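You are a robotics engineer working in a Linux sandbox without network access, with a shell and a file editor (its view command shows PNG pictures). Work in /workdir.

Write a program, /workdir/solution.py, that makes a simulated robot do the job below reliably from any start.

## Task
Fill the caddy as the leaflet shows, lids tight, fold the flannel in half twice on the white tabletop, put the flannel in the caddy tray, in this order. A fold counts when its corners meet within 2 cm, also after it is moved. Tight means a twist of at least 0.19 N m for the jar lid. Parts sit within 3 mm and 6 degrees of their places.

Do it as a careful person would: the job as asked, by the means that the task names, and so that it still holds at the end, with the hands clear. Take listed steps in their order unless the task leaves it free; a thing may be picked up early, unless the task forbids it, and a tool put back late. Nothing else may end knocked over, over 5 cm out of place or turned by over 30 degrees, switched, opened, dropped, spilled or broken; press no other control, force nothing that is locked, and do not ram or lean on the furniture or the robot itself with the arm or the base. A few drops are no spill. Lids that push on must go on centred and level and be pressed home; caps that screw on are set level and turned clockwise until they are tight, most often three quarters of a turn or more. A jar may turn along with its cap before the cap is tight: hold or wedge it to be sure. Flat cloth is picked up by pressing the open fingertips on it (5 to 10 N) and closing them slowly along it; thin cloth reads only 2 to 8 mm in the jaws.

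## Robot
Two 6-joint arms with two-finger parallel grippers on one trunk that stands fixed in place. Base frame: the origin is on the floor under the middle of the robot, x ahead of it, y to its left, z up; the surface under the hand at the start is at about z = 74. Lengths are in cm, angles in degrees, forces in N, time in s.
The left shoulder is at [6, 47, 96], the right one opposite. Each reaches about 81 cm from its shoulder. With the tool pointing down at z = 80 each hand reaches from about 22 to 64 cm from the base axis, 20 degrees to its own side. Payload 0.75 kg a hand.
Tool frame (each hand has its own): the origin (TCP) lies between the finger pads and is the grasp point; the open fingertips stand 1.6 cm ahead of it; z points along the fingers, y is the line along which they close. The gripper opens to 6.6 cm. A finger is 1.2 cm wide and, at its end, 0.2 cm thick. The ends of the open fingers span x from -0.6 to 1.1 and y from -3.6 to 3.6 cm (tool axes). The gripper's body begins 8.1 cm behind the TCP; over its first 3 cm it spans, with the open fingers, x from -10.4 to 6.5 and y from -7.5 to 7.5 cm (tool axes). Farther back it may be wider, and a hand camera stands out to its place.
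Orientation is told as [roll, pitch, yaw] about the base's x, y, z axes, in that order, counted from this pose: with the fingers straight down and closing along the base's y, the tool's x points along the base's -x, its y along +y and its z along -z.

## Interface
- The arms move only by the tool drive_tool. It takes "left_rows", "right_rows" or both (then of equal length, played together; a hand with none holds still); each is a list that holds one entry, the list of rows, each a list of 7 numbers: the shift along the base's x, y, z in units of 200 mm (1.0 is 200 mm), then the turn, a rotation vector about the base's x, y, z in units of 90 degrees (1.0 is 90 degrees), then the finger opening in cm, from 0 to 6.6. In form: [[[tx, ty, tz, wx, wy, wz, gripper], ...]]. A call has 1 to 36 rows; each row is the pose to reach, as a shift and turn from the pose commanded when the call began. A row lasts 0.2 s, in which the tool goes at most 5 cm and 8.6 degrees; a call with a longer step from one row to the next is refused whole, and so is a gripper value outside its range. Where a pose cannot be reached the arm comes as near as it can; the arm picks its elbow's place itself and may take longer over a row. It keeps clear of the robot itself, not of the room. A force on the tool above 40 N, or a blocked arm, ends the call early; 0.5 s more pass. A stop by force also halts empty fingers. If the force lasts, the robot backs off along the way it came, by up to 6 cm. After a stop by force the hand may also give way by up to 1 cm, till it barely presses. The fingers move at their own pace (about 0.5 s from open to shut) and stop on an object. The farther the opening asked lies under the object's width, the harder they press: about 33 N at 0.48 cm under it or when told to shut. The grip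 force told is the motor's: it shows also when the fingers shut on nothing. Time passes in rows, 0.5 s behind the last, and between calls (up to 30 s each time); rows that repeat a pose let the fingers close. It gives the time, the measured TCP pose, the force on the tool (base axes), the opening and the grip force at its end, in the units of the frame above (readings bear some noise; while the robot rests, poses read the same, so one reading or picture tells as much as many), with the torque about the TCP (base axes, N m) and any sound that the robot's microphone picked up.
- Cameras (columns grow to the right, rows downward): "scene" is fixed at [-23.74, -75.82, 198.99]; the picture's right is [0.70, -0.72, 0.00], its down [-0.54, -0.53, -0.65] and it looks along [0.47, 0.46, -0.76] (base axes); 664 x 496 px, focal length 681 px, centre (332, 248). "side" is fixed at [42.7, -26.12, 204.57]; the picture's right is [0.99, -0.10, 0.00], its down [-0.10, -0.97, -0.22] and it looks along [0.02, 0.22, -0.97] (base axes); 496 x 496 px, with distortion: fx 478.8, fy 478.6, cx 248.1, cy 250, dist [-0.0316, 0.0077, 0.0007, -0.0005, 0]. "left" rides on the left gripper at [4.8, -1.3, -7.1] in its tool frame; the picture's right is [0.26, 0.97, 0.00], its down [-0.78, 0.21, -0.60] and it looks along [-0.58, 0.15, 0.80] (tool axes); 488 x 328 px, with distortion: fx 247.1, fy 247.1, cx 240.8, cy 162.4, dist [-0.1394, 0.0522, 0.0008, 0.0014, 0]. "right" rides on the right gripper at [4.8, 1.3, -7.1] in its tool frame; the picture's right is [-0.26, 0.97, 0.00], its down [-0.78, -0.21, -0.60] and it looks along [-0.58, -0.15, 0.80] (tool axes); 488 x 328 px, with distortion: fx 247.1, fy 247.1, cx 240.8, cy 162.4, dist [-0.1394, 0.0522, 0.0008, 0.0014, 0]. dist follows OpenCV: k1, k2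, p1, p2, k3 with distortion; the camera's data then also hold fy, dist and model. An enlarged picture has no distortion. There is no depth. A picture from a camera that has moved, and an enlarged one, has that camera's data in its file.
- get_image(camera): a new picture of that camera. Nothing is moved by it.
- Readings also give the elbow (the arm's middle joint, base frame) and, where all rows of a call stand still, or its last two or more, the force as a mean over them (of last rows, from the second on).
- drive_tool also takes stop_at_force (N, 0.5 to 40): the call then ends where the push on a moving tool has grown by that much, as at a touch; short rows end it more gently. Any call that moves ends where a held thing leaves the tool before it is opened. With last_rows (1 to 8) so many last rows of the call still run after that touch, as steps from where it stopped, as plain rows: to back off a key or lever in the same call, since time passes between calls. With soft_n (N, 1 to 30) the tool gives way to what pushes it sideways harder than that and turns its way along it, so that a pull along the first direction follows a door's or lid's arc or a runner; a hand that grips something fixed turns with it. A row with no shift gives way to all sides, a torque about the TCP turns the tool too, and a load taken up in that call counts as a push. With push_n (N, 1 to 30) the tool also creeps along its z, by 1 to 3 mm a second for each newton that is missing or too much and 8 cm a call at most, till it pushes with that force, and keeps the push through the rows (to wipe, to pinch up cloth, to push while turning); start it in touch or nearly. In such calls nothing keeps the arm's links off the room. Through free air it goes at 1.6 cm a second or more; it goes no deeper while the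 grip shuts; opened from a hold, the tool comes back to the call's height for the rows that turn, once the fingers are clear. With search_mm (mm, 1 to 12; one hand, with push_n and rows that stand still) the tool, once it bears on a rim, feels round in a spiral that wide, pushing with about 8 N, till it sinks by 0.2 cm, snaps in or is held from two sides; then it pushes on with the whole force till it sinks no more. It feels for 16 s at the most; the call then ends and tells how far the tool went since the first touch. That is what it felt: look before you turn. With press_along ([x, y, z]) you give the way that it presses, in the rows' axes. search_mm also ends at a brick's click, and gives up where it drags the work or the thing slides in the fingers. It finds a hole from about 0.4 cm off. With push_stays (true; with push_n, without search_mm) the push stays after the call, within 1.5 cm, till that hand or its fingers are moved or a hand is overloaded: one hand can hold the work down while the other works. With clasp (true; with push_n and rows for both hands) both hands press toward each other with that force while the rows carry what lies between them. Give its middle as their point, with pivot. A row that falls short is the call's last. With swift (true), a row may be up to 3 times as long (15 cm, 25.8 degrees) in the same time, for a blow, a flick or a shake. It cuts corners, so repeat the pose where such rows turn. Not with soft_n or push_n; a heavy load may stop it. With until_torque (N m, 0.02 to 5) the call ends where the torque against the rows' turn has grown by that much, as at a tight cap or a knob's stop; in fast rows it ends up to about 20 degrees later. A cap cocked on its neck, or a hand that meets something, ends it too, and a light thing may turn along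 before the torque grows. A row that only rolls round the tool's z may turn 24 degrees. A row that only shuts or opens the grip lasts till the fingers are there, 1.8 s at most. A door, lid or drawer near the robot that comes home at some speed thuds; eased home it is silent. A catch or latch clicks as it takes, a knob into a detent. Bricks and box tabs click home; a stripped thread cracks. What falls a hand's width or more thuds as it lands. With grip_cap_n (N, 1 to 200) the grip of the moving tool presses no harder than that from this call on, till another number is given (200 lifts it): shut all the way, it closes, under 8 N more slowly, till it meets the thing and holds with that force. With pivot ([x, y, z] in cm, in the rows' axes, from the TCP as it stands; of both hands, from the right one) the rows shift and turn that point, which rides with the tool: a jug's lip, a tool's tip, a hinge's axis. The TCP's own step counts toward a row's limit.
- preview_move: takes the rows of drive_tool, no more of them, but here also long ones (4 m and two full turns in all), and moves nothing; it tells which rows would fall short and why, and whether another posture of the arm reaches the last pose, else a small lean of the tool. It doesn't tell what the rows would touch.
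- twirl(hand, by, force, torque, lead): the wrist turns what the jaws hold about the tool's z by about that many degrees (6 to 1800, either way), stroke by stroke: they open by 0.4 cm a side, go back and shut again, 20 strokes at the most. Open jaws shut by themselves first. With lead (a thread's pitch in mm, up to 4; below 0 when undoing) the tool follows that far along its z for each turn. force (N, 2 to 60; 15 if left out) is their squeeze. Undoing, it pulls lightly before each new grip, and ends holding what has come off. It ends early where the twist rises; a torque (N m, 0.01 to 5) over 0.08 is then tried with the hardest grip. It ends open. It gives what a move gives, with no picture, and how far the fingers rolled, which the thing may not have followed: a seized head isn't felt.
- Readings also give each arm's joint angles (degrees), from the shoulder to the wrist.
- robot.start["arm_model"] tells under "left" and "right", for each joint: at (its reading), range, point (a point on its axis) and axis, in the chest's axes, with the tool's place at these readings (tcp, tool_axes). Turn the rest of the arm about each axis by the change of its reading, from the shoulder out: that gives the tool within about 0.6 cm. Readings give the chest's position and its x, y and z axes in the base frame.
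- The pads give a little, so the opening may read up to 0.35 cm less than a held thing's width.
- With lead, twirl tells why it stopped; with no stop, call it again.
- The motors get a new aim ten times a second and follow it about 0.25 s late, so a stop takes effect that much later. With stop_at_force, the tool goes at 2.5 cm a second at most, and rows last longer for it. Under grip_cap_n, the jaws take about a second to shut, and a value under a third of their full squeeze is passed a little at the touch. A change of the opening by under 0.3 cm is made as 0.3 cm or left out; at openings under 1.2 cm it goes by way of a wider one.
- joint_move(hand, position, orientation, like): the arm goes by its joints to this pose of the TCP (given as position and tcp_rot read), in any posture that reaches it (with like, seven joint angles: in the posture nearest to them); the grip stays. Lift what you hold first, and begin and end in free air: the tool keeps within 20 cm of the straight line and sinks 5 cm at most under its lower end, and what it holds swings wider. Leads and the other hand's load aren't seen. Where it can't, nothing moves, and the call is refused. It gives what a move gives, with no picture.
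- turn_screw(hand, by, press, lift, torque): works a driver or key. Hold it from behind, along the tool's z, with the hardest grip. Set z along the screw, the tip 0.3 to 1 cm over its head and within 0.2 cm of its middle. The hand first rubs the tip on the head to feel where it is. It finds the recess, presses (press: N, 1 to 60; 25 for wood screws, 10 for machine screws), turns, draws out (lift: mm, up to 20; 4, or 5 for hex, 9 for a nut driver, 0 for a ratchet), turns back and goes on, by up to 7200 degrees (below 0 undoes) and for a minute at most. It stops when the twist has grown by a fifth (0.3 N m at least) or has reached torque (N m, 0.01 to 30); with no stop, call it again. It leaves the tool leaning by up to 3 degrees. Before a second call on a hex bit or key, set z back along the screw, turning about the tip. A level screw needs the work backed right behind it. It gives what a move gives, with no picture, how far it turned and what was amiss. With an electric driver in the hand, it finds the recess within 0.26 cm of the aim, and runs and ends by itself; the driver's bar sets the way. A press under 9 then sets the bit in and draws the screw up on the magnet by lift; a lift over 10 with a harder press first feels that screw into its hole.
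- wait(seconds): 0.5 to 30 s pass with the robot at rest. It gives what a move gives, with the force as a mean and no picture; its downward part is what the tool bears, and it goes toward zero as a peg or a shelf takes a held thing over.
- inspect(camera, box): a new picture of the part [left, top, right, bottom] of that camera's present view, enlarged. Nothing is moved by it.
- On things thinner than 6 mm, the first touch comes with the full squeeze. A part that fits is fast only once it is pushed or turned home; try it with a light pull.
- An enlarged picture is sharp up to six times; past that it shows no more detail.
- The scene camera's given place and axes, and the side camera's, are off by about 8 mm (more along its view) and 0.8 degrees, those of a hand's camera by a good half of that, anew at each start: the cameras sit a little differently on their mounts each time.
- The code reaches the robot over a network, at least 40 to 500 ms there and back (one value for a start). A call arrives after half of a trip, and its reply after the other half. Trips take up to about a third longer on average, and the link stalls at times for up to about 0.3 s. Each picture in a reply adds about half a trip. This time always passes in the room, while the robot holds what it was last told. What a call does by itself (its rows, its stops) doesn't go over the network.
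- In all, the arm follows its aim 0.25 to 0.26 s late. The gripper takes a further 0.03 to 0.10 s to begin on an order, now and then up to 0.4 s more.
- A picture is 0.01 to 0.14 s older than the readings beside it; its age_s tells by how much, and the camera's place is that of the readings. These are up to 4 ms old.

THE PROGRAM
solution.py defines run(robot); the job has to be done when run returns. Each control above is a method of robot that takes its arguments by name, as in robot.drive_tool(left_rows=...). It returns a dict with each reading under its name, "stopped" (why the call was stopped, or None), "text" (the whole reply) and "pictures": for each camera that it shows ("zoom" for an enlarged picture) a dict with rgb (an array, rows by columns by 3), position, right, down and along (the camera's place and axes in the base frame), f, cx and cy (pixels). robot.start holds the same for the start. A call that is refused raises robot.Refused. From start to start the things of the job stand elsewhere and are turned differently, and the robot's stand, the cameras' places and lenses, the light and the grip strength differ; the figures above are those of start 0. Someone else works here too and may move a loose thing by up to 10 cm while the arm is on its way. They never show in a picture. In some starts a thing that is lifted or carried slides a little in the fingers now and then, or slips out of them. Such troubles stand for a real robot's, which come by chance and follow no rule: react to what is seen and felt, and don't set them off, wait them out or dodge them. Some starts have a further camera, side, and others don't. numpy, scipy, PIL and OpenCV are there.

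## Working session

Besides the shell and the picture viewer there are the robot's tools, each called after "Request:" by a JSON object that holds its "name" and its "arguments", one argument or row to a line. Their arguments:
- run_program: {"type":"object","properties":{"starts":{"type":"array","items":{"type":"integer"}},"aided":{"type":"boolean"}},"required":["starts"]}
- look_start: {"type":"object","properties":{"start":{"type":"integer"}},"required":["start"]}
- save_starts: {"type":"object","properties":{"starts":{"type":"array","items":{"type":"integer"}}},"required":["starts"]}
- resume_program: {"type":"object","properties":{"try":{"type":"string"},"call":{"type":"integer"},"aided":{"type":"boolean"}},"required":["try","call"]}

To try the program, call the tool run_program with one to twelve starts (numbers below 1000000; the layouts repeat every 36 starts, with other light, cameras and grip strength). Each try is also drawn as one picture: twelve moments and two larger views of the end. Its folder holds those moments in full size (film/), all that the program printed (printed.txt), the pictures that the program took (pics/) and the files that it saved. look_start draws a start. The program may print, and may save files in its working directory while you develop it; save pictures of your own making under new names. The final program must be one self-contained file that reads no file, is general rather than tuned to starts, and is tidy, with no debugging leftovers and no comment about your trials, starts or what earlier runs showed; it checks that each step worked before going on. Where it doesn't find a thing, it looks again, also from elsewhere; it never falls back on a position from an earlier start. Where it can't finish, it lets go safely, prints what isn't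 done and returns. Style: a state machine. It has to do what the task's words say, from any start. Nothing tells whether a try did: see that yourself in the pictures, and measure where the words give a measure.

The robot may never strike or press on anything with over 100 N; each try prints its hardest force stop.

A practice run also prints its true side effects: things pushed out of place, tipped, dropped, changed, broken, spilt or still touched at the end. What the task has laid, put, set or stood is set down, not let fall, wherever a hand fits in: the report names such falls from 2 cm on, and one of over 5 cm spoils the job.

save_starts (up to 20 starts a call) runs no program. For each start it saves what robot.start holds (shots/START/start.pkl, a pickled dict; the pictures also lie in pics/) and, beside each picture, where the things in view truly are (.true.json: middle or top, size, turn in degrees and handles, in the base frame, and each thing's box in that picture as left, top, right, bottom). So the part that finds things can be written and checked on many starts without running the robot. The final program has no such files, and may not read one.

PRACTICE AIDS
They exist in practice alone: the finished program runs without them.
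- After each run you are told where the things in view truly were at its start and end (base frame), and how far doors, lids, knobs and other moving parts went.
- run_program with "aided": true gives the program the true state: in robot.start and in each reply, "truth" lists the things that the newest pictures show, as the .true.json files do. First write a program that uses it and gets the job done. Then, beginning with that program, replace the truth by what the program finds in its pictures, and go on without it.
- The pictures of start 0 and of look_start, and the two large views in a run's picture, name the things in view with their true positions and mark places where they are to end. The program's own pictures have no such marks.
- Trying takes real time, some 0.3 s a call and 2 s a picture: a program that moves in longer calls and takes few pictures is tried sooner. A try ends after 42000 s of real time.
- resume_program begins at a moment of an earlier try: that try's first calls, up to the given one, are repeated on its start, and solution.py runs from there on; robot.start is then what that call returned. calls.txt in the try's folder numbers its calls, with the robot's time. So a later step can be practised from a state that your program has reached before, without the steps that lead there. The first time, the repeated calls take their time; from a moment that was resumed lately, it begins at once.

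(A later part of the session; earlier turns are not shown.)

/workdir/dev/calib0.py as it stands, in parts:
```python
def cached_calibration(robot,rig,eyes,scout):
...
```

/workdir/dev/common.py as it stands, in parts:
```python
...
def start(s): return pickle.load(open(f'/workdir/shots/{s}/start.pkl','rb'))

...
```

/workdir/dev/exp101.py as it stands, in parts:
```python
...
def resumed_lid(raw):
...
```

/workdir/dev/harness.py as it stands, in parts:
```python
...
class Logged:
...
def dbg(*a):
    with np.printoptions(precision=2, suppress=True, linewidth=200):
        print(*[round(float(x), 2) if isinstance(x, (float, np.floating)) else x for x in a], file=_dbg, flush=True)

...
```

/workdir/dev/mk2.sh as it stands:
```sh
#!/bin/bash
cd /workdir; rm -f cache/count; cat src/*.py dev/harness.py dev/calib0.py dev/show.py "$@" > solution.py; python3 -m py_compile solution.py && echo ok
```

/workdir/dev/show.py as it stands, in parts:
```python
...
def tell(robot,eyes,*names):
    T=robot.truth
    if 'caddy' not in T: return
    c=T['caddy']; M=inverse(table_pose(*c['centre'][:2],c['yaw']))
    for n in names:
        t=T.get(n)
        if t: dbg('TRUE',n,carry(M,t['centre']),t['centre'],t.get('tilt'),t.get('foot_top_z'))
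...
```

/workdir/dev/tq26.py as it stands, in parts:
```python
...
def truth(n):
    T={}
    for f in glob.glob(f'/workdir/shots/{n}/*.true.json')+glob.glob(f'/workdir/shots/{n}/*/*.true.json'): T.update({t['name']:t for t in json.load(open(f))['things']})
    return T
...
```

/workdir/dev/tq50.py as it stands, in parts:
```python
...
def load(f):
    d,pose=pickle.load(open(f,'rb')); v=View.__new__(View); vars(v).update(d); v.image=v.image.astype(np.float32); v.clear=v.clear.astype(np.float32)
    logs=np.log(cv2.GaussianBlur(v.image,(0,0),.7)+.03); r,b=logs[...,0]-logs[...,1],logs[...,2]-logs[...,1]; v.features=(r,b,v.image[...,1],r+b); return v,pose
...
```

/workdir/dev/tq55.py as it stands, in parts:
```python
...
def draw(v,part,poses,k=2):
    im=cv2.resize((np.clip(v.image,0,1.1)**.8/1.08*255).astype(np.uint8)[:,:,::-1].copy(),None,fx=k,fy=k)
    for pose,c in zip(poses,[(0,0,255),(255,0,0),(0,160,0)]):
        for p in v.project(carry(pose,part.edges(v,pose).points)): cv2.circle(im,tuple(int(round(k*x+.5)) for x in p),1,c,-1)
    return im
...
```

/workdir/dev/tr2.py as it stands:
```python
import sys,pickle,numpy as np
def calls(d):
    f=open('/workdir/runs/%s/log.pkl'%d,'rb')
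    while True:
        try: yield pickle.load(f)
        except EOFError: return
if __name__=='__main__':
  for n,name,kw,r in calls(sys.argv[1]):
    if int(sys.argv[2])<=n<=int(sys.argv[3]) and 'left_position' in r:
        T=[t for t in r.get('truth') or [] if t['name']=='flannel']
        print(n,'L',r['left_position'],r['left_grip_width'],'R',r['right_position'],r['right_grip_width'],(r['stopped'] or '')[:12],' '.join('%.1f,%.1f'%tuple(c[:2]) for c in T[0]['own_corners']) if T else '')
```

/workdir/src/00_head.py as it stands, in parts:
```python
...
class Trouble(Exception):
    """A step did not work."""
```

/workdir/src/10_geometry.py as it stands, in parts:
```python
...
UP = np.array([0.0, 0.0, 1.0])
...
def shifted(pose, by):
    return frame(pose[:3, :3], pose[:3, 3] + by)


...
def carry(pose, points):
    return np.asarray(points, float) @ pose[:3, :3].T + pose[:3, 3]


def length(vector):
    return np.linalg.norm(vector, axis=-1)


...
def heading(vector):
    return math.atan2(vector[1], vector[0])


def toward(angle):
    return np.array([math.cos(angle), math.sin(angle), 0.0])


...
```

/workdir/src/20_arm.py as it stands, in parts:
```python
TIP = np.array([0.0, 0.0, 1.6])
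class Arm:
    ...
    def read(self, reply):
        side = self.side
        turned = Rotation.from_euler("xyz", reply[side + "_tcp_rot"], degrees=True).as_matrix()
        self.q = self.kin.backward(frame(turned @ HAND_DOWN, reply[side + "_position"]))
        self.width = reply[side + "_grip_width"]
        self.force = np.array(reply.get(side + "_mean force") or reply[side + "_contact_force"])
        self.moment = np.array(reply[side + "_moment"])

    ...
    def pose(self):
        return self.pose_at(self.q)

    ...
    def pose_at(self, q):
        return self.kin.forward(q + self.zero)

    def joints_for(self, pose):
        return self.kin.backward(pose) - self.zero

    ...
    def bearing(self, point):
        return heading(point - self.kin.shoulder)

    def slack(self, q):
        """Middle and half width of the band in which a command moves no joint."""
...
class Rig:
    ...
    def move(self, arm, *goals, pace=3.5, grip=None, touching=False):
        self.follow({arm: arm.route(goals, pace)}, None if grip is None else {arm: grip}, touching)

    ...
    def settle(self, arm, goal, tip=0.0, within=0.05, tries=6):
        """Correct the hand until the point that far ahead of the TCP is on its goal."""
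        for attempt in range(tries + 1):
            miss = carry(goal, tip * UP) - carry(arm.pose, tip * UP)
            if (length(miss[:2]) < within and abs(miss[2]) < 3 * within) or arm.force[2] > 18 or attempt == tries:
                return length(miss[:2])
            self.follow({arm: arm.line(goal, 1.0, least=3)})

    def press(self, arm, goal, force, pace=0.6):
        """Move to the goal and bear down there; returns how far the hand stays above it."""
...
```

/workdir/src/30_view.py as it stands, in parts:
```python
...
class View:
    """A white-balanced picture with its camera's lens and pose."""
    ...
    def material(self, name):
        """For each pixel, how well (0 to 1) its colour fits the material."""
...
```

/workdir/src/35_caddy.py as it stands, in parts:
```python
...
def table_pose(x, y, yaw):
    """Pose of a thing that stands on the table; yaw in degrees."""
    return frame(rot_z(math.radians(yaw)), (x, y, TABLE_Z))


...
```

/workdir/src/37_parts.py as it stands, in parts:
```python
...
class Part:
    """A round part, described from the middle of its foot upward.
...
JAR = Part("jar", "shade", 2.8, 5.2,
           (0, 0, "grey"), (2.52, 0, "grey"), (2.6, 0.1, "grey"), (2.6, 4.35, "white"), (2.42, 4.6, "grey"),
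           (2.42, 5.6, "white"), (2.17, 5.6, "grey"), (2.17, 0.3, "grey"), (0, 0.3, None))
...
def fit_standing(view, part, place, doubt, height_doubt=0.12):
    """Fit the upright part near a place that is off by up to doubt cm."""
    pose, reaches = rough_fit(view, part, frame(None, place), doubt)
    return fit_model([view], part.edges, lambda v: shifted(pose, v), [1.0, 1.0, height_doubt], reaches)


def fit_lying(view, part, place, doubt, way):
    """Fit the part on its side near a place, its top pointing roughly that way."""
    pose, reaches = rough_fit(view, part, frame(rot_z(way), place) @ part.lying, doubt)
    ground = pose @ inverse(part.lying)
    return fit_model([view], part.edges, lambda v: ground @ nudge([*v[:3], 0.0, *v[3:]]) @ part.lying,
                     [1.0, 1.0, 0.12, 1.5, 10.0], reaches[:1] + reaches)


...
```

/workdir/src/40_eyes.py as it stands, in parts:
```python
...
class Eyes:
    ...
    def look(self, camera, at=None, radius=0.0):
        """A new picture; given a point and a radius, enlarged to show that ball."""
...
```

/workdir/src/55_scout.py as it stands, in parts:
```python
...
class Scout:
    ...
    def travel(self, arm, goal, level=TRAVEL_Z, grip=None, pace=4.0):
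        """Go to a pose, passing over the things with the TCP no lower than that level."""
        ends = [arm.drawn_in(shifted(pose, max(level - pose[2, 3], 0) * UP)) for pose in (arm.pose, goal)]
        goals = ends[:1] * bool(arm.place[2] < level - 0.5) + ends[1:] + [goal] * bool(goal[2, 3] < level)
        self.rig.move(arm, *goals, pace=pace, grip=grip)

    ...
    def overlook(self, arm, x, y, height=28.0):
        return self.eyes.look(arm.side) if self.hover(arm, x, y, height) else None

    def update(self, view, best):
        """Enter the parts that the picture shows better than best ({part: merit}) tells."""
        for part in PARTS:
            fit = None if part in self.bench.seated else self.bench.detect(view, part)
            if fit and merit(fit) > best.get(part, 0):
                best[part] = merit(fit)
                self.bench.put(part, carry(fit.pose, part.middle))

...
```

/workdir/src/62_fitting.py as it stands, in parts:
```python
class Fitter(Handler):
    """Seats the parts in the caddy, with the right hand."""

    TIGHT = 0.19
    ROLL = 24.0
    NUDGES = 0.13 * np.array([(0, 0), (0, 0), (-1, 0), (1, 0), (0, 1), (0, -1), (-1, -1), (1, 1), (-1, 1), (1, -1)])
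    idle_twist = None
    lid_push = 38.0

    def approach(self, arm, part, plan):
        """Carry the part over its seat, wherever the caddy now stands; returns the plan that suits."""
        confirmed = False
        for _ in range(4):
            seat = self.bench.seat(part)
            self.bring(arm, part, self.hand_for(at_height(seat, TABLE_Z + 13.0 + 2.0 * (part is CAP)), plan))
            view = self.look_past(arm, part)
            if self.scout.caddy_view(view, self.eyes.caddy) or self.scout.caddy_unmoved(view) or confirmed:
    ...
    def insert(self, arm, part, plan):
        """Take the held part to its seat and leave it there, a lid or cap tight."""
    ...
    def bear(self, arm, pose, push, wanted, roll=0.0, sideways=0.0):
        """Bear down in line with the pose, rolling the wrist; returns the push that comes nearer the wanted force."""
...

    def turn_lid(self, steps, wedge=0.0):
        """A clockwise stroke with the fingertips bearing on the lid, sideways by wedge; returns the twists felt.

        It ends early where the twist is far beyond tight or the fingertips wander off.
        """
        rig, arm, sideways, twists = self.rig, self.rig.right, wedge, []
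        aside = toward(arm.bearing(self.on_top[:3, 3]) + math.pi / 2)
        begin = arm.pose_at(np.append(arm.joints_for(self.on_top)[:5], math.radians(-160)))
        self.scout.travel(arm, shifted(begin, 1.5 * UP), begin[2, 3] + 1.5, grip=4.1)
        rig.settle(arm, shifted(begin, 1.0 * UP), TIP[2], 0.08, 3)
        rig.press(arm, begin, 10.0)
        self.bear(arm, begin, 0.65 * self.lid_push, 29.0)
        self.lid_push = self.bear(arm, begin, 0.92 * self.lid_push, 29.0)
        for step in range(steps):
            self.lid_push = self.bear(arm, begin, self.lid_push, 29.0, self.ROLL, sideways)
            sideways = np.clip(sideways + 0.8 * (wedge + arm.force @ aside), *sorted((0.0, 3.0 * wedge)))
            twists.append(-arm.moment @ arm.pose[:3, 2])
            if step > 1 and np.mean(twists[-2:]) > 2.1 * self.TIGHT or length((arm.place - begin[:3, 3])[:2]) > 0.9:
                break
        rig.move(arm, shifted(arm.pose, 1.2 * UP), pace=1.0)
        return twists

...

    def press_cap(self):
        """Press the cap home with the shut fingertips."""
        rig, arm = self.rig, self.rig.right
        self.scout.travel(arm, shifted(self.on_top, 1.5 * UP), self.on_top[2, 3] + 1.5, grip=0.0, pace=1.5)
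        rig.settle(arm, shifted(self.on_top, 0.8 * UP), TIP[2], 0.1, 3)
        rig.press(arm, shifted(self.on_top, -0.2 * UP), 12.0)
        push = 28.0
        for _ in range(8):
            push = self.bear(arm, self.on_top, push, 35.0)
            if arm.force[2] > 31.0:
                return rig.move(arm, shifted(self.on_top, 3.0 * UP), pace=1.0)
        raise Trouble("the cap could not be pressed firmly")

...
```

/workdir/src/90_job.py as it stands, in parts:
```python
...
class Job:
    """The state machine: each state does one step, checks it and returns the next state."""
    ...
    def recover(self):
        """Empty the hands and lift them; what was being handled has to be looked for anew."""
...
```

```bash
cd /workdir && grep -B7 "stopped" runs/202_start10116/debug.txt | grep -E "^bear|WEDGE" | tail -8 | cut -c1-100; python3 - <<'E'
import re
f='/workdir/src/62_fitting.py'; s=open(f).read()
a=s.index('    def turn_lid'); b=s.index('    def press_cap')
s=s[:a]+'''    def turn_lid(self, wrist, steps, wedge=0.0):
        """A clockwise stroke from that wrist angle, with the fingertips bearing on the lid, sideways by wedge.

        It ends early where the twist is far beyond tight or the fingertips wander off; returns the twists felt.
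        """
        rig, arm, sideways, twists = self.rig, self.rig.right, 1.5 * wedge, []
        aside = toward(arm.bearing(self.on_top[:3, 3]) + math.pi / 2)
        begin = arm.pose_at(np.append(arm.joints_for(self.on_top)[:5], math.radians(wrist)))
        self.scout.travel(arm, shifted(begin, 1.5 * UP), begin[2, 3] + 1.5, grip=4.1)
        rig.settle(arm, shifted(begin, 1.0 * UP), TIP[2], 0.08, 3)
        rig.press(arm, begin, 10.0)
        self.lid_push *= 0.9
        self.bear(arm, begin, 0.7 * self.lid_push, 29.0)
        for roll in [0.0] * (2 if wedge else 1) + [self.ROLL] * steps:
            self.lid_push = self.bear(arm, begin, self.lid_push, 29.0, roll, sideways)
            sideways = np.clip(sideways + 0.8 * (wedge + arm.force @ aside), 0.0, 3.0 * wedge)
            if roll:
                twists.append(-arm.moment @ arm.pose[:3, 2])
                if sum(twists[-3:]) > 3 * 2.1 * self.TIGHT or length((arm.place - begin[:3, 3])[:2]) > 0.7:
                    break
        rig.move(arm, shifted(arm.pose, 1.2 * UP), pace=1.0)
        return twists

    def tighten_lid(self):
        """Screw the lid down. The fingers' push holds the jar, and in the end wedges it against the side of its hole.

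        The wedging strokes are short: both fingertips bear only while the push goes across the line between them.
        The twist counts from what the wrist feels while the lid still runs freely.
        """
        for stroke in range(4):
            twists = self.turn_lid(-160, 13)
            if self.idle_twist is None:
                self.idle_twist = np.median(twists[:8])
            best = np.mean(twists[-4:]) - self.idle_twist
            if stroke and best > self.TIGHT / 3:
                break
        else:
            raise Trouble("the lid does not get tight")
        while self.wedges and best < 1.6 * self.TIGHT:
            wedge, *self.wedges = self.wedges
            best = max(best, np.mean(sorted(self.turn_lid(-135, 3, wedge))[-2:]) - self.idle_twist)
            dbg('WEDGE', wedge, np.mean(twists[-4:]) - self.idle_twist, best)  #dbg
        if best < self.TIGHT:
            print(f"the lid is as tight as the fingers get it, yet its twist reads only {best:.2f} N m")

'''+s[b:]
s=s.replace("    lid_push = 38.0\n","    lid_push = 42.0\n    wedges = (9.0, 10.5, 12.0)\n")
open(f,'w').write(s)
E
cat > dev/exp102.py <<'E'
def main(raw):
    robot,job=resumed_lid(raw); F=job.fitter; F.lid_push=52
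    for w in (9,10.5,12): dbg('WEDGE',w,np.array(F.turn_lid(-135,3,w)))
E
cat > dev/tq56.py <<'E'
"""lid strokes step by step: push(twist Fx Fy Fz; offset; thread angle)"""
import glob,re,sys
for d in sorted(glob.glob('runs/%s*'%sys.argv[1])):
    out=[]; last=1
    for l in open(d+'/debug.txt'):
        if l.startswith('seated lid'): break
        if l.startswith('WEDGE'): out.append(l.strip())
        if l.startswith('bear'):
            r=[float(x) for x in re.findall(r'-?\d+\.?\d*',re.sub('stopped.*hand','',l))]
            out.append('\n'*(r[1]==0 and last>0)+'(%.2f %.0f %.0f %.0f;%.1f %.1f;%d)'%(r[2],r[3],r[4],r[5],r[6],r[7],r[9])+' STOP'*('stopped' in l)); last=r[1]
    L=' '.join(out).split('\n'); print(d); print('\n'.join(l if 'WEDGE' in l or 'STOP' in l else '   ..'+l[-100:] for l in L[int(sys.argv[2]):]))
E
dev/mk2.sh dev/exp101.py dev/exp102.py
```

```text
bear 34.64 0.0 tau -0.06 [ 0.79  0.02 15.99] [ 0.03 -0.03 -0.07]  (98.0, 23.0)
bear 49.04 0.0 tau -0.01 [-0.31 -0.63 24.11] [ 0.02 -0.03 -0.08]  (98.0, 23.0)
bear 51.48 24.0 tau 0.2 [ 1.4  3.5 28.4] [ 0.03 -0.01 -0.11]  (99.0, 1.0)
bear 51.78 24.0 tau 0.23 [ 0.   3.4 29.2] [ 0.05 -0.02 -0.1 ]  (99.0, -22.0)
bear 51.68 24.0 tau 0.27 [-5.1  1.4 25. ] [ 0.04 -0.06 -0.1 ]  (98.0, -44.0)
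bear 53.3 24.0 tau 0.32 [-8.1  1.  28.7] [ 0.01 -0.03 -0.11]  (98.0, -66.0)
bear 53.3 24.0 tau 0.41 [-6.3  0.2 33.9] [ 0.04 -0.47 -0.1 ]  (99.0, -76.0)
bear 50.85 24.0 tau 0.01 [-1.3 -0.2  6.6] [-0.13 -0.67 -0.03] stopped in row 4 (right hand): the for
ok
```

Request:
{"name": "resume_program", "arguments": {
  "try": "198_start10053",
  "call": 293,
  "aided": true
}}

```text
start 10053: the program ran to its end; ended at 652 s after 36 calls; force stops 0; side effects: none; picture: runs/203_start10053/film.png
truly, at the start (base frame, cm): caddy middle [43.2, -30.4, 75.5], turned 68.0 degrees; soaking jar middle [34.2, 50.7, 76.8], turned 84.0 degrees; ring sieve middle [27.1, 32.4, 76.3], turned 25.0 degrees; silver wash bottle middle [51.3, 29.2, 78.5], turned 100.0 degrees; eye loupe middle [50.8, 36.3, 76.2], turned -110.0 degrees; ring brush middle [46.6, 45.5, 78.5], turned -60.0 degrees; jar lid middle [34.0, 21.7, 74.7], turned -101.0 degrees; bottle cap middle [27.4, 21.3, 75.0], turned 179.0 degrees; flannel middle [48.2, 4.5, 74.2], its own corners [[31.9, 17.2, 74.1], [34.9, -11.2, 74.3], [64.5, -8.3, 74.1], [61.6, 20.2, 74.1]], 96% lying open; white tabletop top [56.2, 7.5, 74.0], turned -90.0 degrees; caddy tray top [38.9, -28.7, 74.8], turned 68.0 degrees
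truly, at the end (base frame, cm): caddy middle [43.2, -30.4, 75.5], turned 68.0 degrees; soaking jar middle [50.1, -39.9, 77.6], turned 48.0 degrees; silver wash bottle middle [51.3, 29.2, 78.5], turned 100.0 degrees; eye loupe middle [50.8, 36.3, 76.2], turned -110.0 degrees; ring brush middle [46.6, 45.5, 78.5], turned -60.0 degrees; jar lid middle [50.1, -39.9, 80.0], turned 107.0 degrees; bottle cap middle [27.4, 21.3, 75.0], turned 179.0 degrees; flannel middle [48.2, 4.5, 74.2], its own corners [[31.9, 17.2, 74.1], [34.9, -11.2, 74.3], [64.5, -8.3, 74.1], [61.6, 20.2, 74.1]], 96% lying open; white tabletop top [56.2, 7.5, 74.0], turned -90.0 degrees; caddy tray top [38.9, -28.7, 74.8], turned 68.0 degrees; leaflet middle [75.0, -11.6, 87.3], turned -91.0 degrees
```

```bash
cd /workdir && python3 dev/tq56.py 203 0
```

```text
runs/203_start10053
   ..
(0.02 -4 -1 15;0.1 -0.0;296) (0.06 -2 -3 22;0.1 -0.1;296) (0.11 1 -4 26;0.1 -0.1;296) (0.27 1 -6 29;0.1 -0.1;296) (0.33 -2 -7 30;0.0 -0.1;296) (0.29 -7 -7 27;-0.0 -0.1;297) WEDGE 9 [0.27 0.33 0.29] 
(0.01 -3 -1 18;0.1 -0.0;296) (0.06 -2 -4 26;0.1 -0.1;296) (0.07 -4 -6 28;0.1 -0.1;296) (0.34 -4 -7 29;0.0 -0.1;296) (0.40 -3 -8 32;-0.1 -0.1;298) (0.28 -0 -6 28;0.1 0.3;298) WEDGE 10.5 [0.34 0.4  0.28] 
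(0.03 -6 -1 17;0.1 -0.0;298) (0.07 1 -4 25;0.0 -0.0;299) (0.08 -6 -6 26;0.0 -0.0;299) (0.35 1 -6 29;-0.0 -0.0;298) (0.39 2 -8 31;-0.1 -0.0;298) (0.23 1 -6 27;-0.0 0.2;301) WEDGE 12 [0.35 0.39 0.23]
```

Request:
{"name": "save_starts", "arguments": {
  "starts": [10109]
}}

```text
shots/10109: start.pkl, pics/000_scene.true.json, pics/000_right.true.json, pics/000_left.true.json, pics/000_side.true.json
```

```bash
cd /workdir && cat dev/replay.py | cut -c1-200; cat dev/exp100.py | cut -c1-240; cat > dev/exp104.py <<'E'
def resumed_fresh(raw,start):
    robot=Logged(raw); now=robot.start; robot.start=_pk.load(open('/workdir/shots/%d/start.pkl'%start,'rb')); job=Job(robot)
    for a in job.rig.arms: a.read(now); a.lag=a.slack(a.q)[0]; a.grip=min(a.width,6.6)
    job.rig.right.lag*=0; job.recover(); cached_calibration(robot,job.rig,job.eyes,job.scout); job.calibrated=True
    return robot,job
def keep(name,v): _pk.dump({k:x for k,x in v.__dict__.items() if k!='maps'},open(name+'.view','wb'))
def main(raw):
    robot,job=resumed_fresh(raw,10109); R=job.rig.right; S=job.scout
    for k,(x,y,h) in enumerate([(27,-5,28),(42,-5,28),(28,-25,28),(30,-8,20),(33.3,-11,14)]):
        keep('v%d'%k,S.overlook(R,x,y,h))
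    keep('v5',job.eyes.look('right',np.array([33.3,-11,76.6]),7.3)); tell(robot,job.eyes,'soaking jar'); dbg(robot.truth['soaking jar'],job.eyes.caddy)
E
dev/mk2.sh dev/exp104.py
```

```text
import sys,json,glob,pickle,numpy as np,cv2,os
sys.path.insert(0,'/workdir/dev')
from tr2 import calls
os.makedirs('/tmp/rp',exist_ok=True); os.chdir('/tmp/rp')
G={}
exec(open('/workdir/solution.py').read(),G)
class Refused(Exception): pass
class Replay:
    Refused=Refused
    def __init__(s,run):
        s.run=run; s.log=list(calls(run)); s.n=0
        fs=sorted((f for f in glob.glob('/workdir/runs/%s/pics/*.png'%run) if not os.path.basename(f).startswith('000')),key=lambda f:int(os.path.basename(f).split('_')[0]))
        s.files=dict(zip([(n,c) for n,_,_,r in s.log[1:] for c in r.get('pictures',{})],fs))
        s.start=s.get(0)
    def get(s,n):
        _,name,kw,r=s.log[n]
        for c,p in r.get('pictures',{}).items():
            f=s.files.get((n,c),'/workdir/runs/%s/pics/000_%s.png'%(s.run,c))
            if os.path.exists(f): p['rgb']=cv2.imread(f)[:,:,::-1]
        return r
    def __getattr__(s,name):
        def call(**kw):
            s.n+=1
            assert s.log[s.n][1]==name,(s.n,name,s.log[s.n][1])
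            return s.get(s.n)
        return call
def main(raw):
    """topples parts on purpose and lets the job's states stand them up"""
    robot=Logged(raw); job=Job(robot); cached_calibration(robot,job.rig,job.eyes,job.scout); job.calibrated=True
    F,B,rig=job.fitter,job.bench,job.rig; v=counter(); rng=np.random.default_rng(v+SEED)
    job.scout.survey()
    for part in SETS[v%len(SETS)]:
        job.to_do=[part]; job.troubles=0; dbg(''); dbg('PART',part.name,robot.n)
        try:
            B.astray=part; job.scout.toppled(part); B.astray=None
            arm=rig.right if F.plan(rig.right,part,B.loose[part]).score>.7 else rig.left
            spot=F.staging(part)[0] if arm is rig.left else B.loose[part]
            spot=np.array([39.,4.,74.])
            job.pick(arm,part,F.plan(arm,part,B.loose[part],spot))
            for h in (.8,2,3,4,5,6):
                goals=list(F.goals(arm,part,inverse(F.held),[part.tipped({CAP:80,JAR:75,SIEVE:70,LOUPE:60}.get(part,45))@frame(rot_z(a)) for a in (0,1.57,3.14,4.71)],[spot+h*UP]))
                goals=[g for g in goals if (g@F.held)[0,2]>-.1]
                if len(goals)>0: break
            F.bring(arm,part,goals[rng.integers(len(goals))]); rig.set_grip(arm,6.6,4); F.held=None; dbg('dropped',h,robot.n)
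        except Trouble as e: dbg('SETUP',e)
        state=job.recover
        while state not in (job.seat,job.hand_over) and job.troubles<3:
            try: state=state()
            except Trouble as e: report_trouble(job,state,e); job.troubles+=1; state=job.recover
        job.eyes.look('scene'); tell(robot,job.eyes,NAME[part]); print(part.name,job.troubles,robot.truth[NAME[part]].get('tilt'),robot.n)
        B.astray=None
SEED=0
SETS=[(SIEVE,BRUSH),(BRUSH,JAR),(SIEVE,JAR)]
ok
```

Request:
{"name": "resume_program", "arguments": {
  "try": "201_start10109",
  "call": 85,
  "aided": true
}}

```text
start 10109: the program ran to its end; ended at 287 s after 51 calls; force stops 0; side effects: none; picture: runs/205_start10109/film.png
truly, at the start (base frame, cm): caddy middle [38.9, -25.7, 75.5], turned -85.0 degrees; soaking jar middle [54.9, 45.4, 76.8], turned 147.0 degrees; ring sieve middle [38.3, 35.3, 76.3], turned -93.0 degrees; silver wash bottle middle [29.9, 54.0, 78.5], turned 157.0 degrees; eye loupe middle [47.9, 24.1, 76.2], turned 46.0 degrees; ring brush middle [43.7, 31.5, 78.5], turned -112.0 degrees; jar lid middle [31.2, 26.8, 74.7], turned 2.0 degrees; bottle cap middle [38.5, 21.1, 75.0], turned -83.0 degrees; flannel middle [48.2, 4.5, 74.2], its own corners [[31.9, 17.2, 74.1], [34.9, -11.2, 74.3], [64.5, -8.3, 74.1], [61.6, 20.2, 74.1]], 96% lying open; white tabletop top [56.2, 7.5, 74.0], turned -90.0 degrees; caddy tray top [43.5, -25.2, 74.8], turned -85.0 degrees
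truly, at the end (base frame, cm): caddy middle [38.9, -25.7, 75.5], turned -85.0 degrees; soaking jar middle [33.3, -11.0, 76.6], turned 55.0 degrees; ring sieve middle [38.3, 35.3, 76.3], turned -93.0 degrees; silver wash bottle middle [29.9, 54.0, 78.5], turned 157.0 degrees; eye loupe middle [47.9, 24.1, 76.2], turned 46.0 degrees; ring brush middle [43.7, 31.5, 78.5], turned -112.0 degrees; jar lid middle [31.2, 26.8, 74.7], turned 2.0 degrees; bottle cap middle [38.5, 21.1, 75.0], turned -83.0 degrees; flannel middle [48.2, 4.5, 74.2], its own corners [[31.9, 17.2, 74.1], [34.9, -11.2, 74.1], [64.5, -8.3, 74.1], [61.6, 20.2, 74.1]], 96% lying open; white tabletop top [56.2, 7.5, 74.0], turned -90.0 degrees; caddy tray top [43.5, -25.2, 74.8], turned -85.0 degrees
```

```bash
cd /workdir && tail -7 runs/205_start10109/debug.txt | cut -c1-330; cat > dev/tq57.py <<'E'
import pickle,sys; sys.path.insert(0,'/workdir/dev')
from tq55 import *
def loadv(f):
    v=View.__new__(View); v.__dict__.update(pickle.load(open(f,'rb'))); v.maps={}; return v
if __name__=='__main__':
    V=[loadv('/workdir/runs/205_start10109/v%d.view'%k) for k in range(6)]
    ims=[cv2.resize((np.clip(v.image/1.2,0,1)*255).astype(np.uint8)[:,:,::-1],(488,328) if k<5 else (488,488))[(0 if k<5 else 80):][:328] for k,v in enumerate(V)]
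    print(V[5].size); cv2.imwrite('/workdir/view/m.png',np.vstack([np.hstack(ims[:3]),np.hstack(ims[3:])]))
E
python3 dev/tq57.py
```

```text
misfit [1.35 1.32 1.59 1.69 0.74 2.02 1.33 2.8  1.12 0.72 1.   1.54 0.85 1.62 1.1  0.94] [ 39.83 -24.98 -84.25]
misfit [1.35 1.32 1.59 1.69 0.74 2.02 1.33 2.8  1.12 0.72 1.   1.54 0.85 1.62 1.1  0.94] [ 39.83 -24.98 -84.25]
TRUE soaking jar [-15.13  -4.3    2.6 ] [33.3, -11.0, 76.6] 90 [73.4, 79.9]
{'name': 'soaking jar', 'centre': [33.3, -11.0, 76.6], 'size': [5.2, 5.2, 5.6], 'yaw': 55.0, 'tilt': 90, 'foot_top_z': [73.4, 79.9]} [[  0.1    0.99   0.    39.83]
 [ -0.99   0.1    0.   -24.98]
 [  0.     0.     1.    74.  ]
 [  0.     0.     0.     1.  ]]
[488 327]
```

View /workdir/view/m.png

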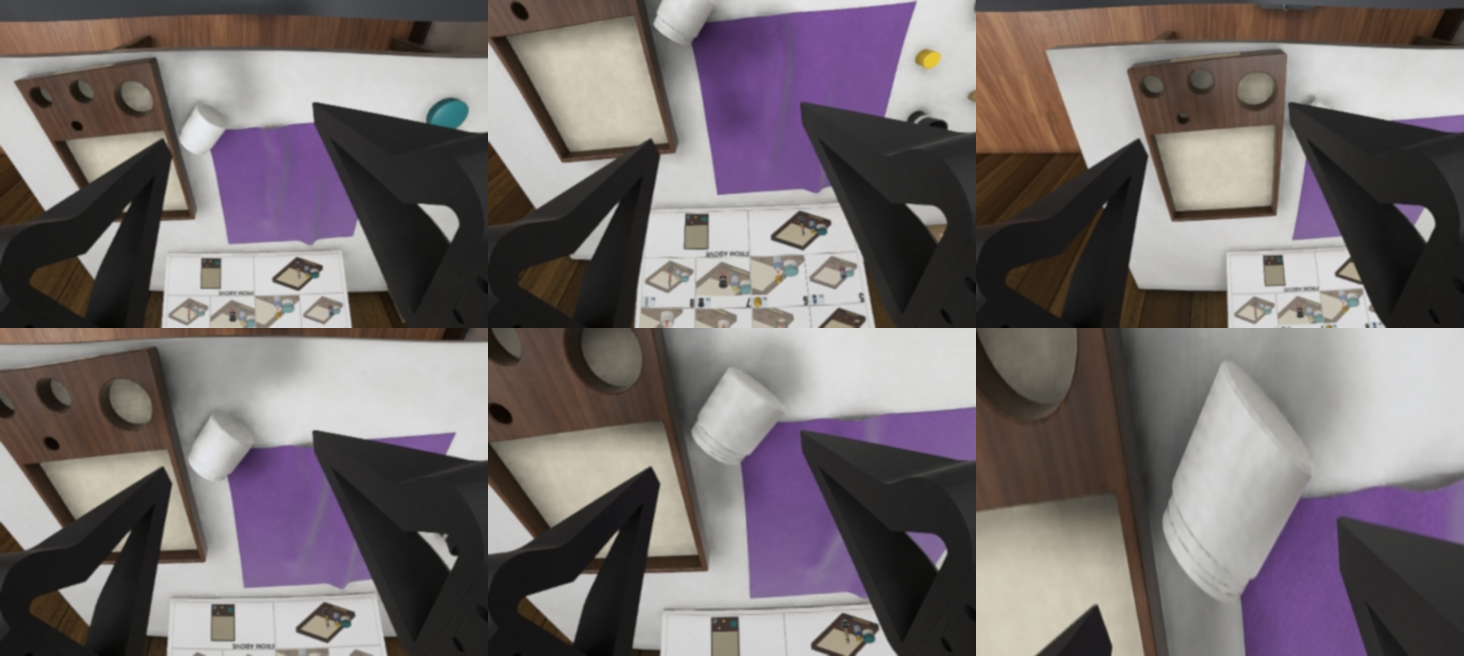

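```bash
cd /workdir && grep -h "TRUE soaking jar" runs/19[67]*/debug.txt | cut -c1-120; grep -H "TRUE soaking jar.* 90 " runs/1*/debug.txt | cut -c1-140 | head; cat > dev/tq58.py <<'E'
import sys; sys.path.insert(0,'/workdir/dev')
from tq57 import *
V=[loadv('/workdir/runs/205_start10109/v%d.view'%k) for k in range(6)]
t=carry(table_pose(39.83,-24.98,-84.25),np.array([-15.13,-4.3,0]))
for sh in ('white','grey'):
  LJ=Part("jar","white",2.8,5.2,(0,0,"grey"),(2.52,0,"white"),(2.6,.1,"white"),(2.6,4.35,sh),(2.42,4.6,"white"),(2.42,5.6,"white"),(2.17,5.6,"grey"),(2.17,.3,"grey"),(0,.3,None))
  ims=[]
  for k in (0,3,4,5):
    v=V[k]; F=sorted((fit_lying(v,LJ,t+[.8,-.8,0],2.1,w) for w in np.radians(np.arange(0,360,20))),key=merit,reverse=True); S=fit_standing(v,JAR,t,2.1)
    print(sh,k,(carry(F[0].pose,LJ.middle)-t).round(1),[(round(f.support,2),f.count,round(math.degrees(heading(f.pose[:3,2])))) for f in F[:5]],round(S.support,2),S.count)
    ims.append(draw(v,LJ,[F[0].pose],1)[:327,:360])
  if sh=='white': top=np.hstack(ims)
ims=[]
for k in (0,3,4,5):
    v=V[k]; g=np.log(v.image[...,1]+.03); m=cv2.erode(v.material('table')*v.clear,np.ones((7,7),np.uint8))
    e=(cv2.GaussianBlur(g,(0,0),1)-cv2.GaussianBlur(g,(0,0),2))*m
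    ims.append(cv2.cvtColor(np.clip(128+e*4000,0,255).astype(np.uint8),cv2.COLOR_GRAY2BGR)[:327,:360])
cv2.imwrite('/workdir/view/m.png',np.vstack([top,np.hstack(ims)]))
E
python3 dev/tq58.py
```

```text
TRUE soaking jar [-16.97  56.35   2.8 ] [48.2, 29.2, 76.8] 0 [74.0, 79.6]
TRUE soaking jar [-16.97  56.35   2.8 ] [48.2, 29.2, 76.8] 0 [74.0, 79.6]
TRUE soaking jar [-16.97  56.35   2.8 ] [48.2, 29.2, 76.8] 0 [74.0, 79.6]
TRUE soaking jar [-16.97  56.35   2.8 ] [48.2, 29.2, 76.8] 0 [74.0, 79.6]
TRUE soaking jar [-16.97  56.35   2.8 ] [48.2, 29.2, 76.8] 0 [74.0, 79.6]
TRUE soaking jar [-16.97  56.35   2.8 ] [48.2, 29.2, 76.8] 0 [74.0, 79.6]
TRUE soaking jar [-16.97  56.35   2.8 ] [48.2, 29.2, 76.8] 0 [74.0, 79.6]
TRUE soaking jar [-16.97  56.35   2.8 ] [48.2, 29.2, 76.8] 0 [74.0, 79.6]
TRUE soaking jar [  3.79 -30.65   2.8 ] [27.5, -2.1, 76.8] 0 [74.0, 79.6]
TRUE soaking jar [ 15.38 -40.41 -57.5 ] [13.1, 2.6, 16.5] 91 [13.8, 19.3]
TRUE soaking jar [ 15.38 -40.41 -57.5 ] [13.1, 2.6, 16.5] 91 [13.8, 19.3]
TRUE soaking jar [ 15.38 -40.41 -57.5 ] [13.1, 2.6, 16.5] 91 [13.8, 19.3]
TRUE soaking jar [ 15.38 -40.41 -57.5 ] [13.1, 2.6, 16.5] 91 [13.8, 19.3]
TRUE soaking jar [ 15.38 -40.41 -57.5 ] [13.1, 2.6, 16.5] 91 [13.8, 19.3]
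TRUE soaking jar [ 15.38 -40.41 -57.5 ] [13.1, 2.6, 16.5] 91 [13.8, 19.3]
TRUE soaking jar [ 15.38 -40.41 -57.5 ] [13.1, 2.6, 16.5] 91 [13.8, 19.3]
TRUE soaking jar [-80.35 -20.32   2.8 ] [50.6, 52.4, 76.8] 0 [74.0, 79.6]
TRUE soaking jar [-31.74 -15.57   2.6 ] [40.1, 4.7, 76.6] 91 [74.0, 79.3]
TRUE soaking jar [-31.74 -15.57   2.6 ] [40.1, 4.7, 76.6] 91 [74.0, 79.3]
TRUE soaking jar [-31.74 -15.57   2.6 ] [40.1, 4.7, 76.6] 91 [74.0, 79.3]
TRUE soaking jar [-31.74 -15.57   2.6 ] [40.1, 4.7, 76.6] 91 [74.0, 79.3]
TRUE soaking jar [-47.65  -3.88   2.8 ] [27.4, 19.5, 76.8] 0 [74.0, 79.6]
TRUE soaking jar [-34.71   6.97   2.9 ] [40.7, 9.1, 76.9] 180 [74.1, 79.7]
TRUE soaking jar [-34.71   6.97   2.9 ] [40.7, 9.1, 76.9] 180 [74.1, 79.7]
TRUE soaking jar [-34.71   6.97   2.9 ] [40.7, 9.1, 76.9] 180 [74.1, 79.7]
white 0 [-0.1 -0.   2.6] [(0.85, 101, -34), (0.84, 100, -34), (0.67, 85, 147), (0.59, 71, 135), (0.49, 62, 49)] 0.32 64
white 3 [-0.  -0.   2.6] [(0.81, 96, -34), (0.79, 94, -34), (0.66, 83, 150), (0.66, 83, 150), (0.44, 54, 2)] 0.25 48
white 4 [-0.  -0.   2.6] [(0.85, 110, -34), (0.85, 110, -34), (0.69, 74, 148), (0.66, 71, 149), (0.46, 58, -42)] 0.23 41
white 5 [-0.1 -0.   2.6] [(0.86, 111, -34), (0.85, 111, -34), (0.57, 66, 147), (0.55, 64, 148), (0.32, 35, 59)] 0.11 21
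grey 0 [-0.1 -0.   2.6] [(0.85, 101, -34), (0.84, 100, -34), (0.48, 78, 145), (0.47, 57, 7), (0.44, 65, 47)] 0.32 64
grey 3 [-0.  -0.   2.6] [(0.78, 96, -34), (0.76, 94, -34), (0.52, 89, 151), (0.48, 79, 146), (0.44, 54, 2)] 0.25 48
grey 4 [-0.  -0.   2.6] [(0.83, 134, -34), (0.83, 134, -34), (0.83, 133, -34), (0.45, 70, 149), (0.41, 63, 146)] 0.23 41
grey 5 [-0.1 -0.   2.6] [(0.79, 129, -34), (0.79, 129, -34), (0.44, 71, 147), (0.39, 63, 148), (0.23, 37, -51)] 0.11 21
```

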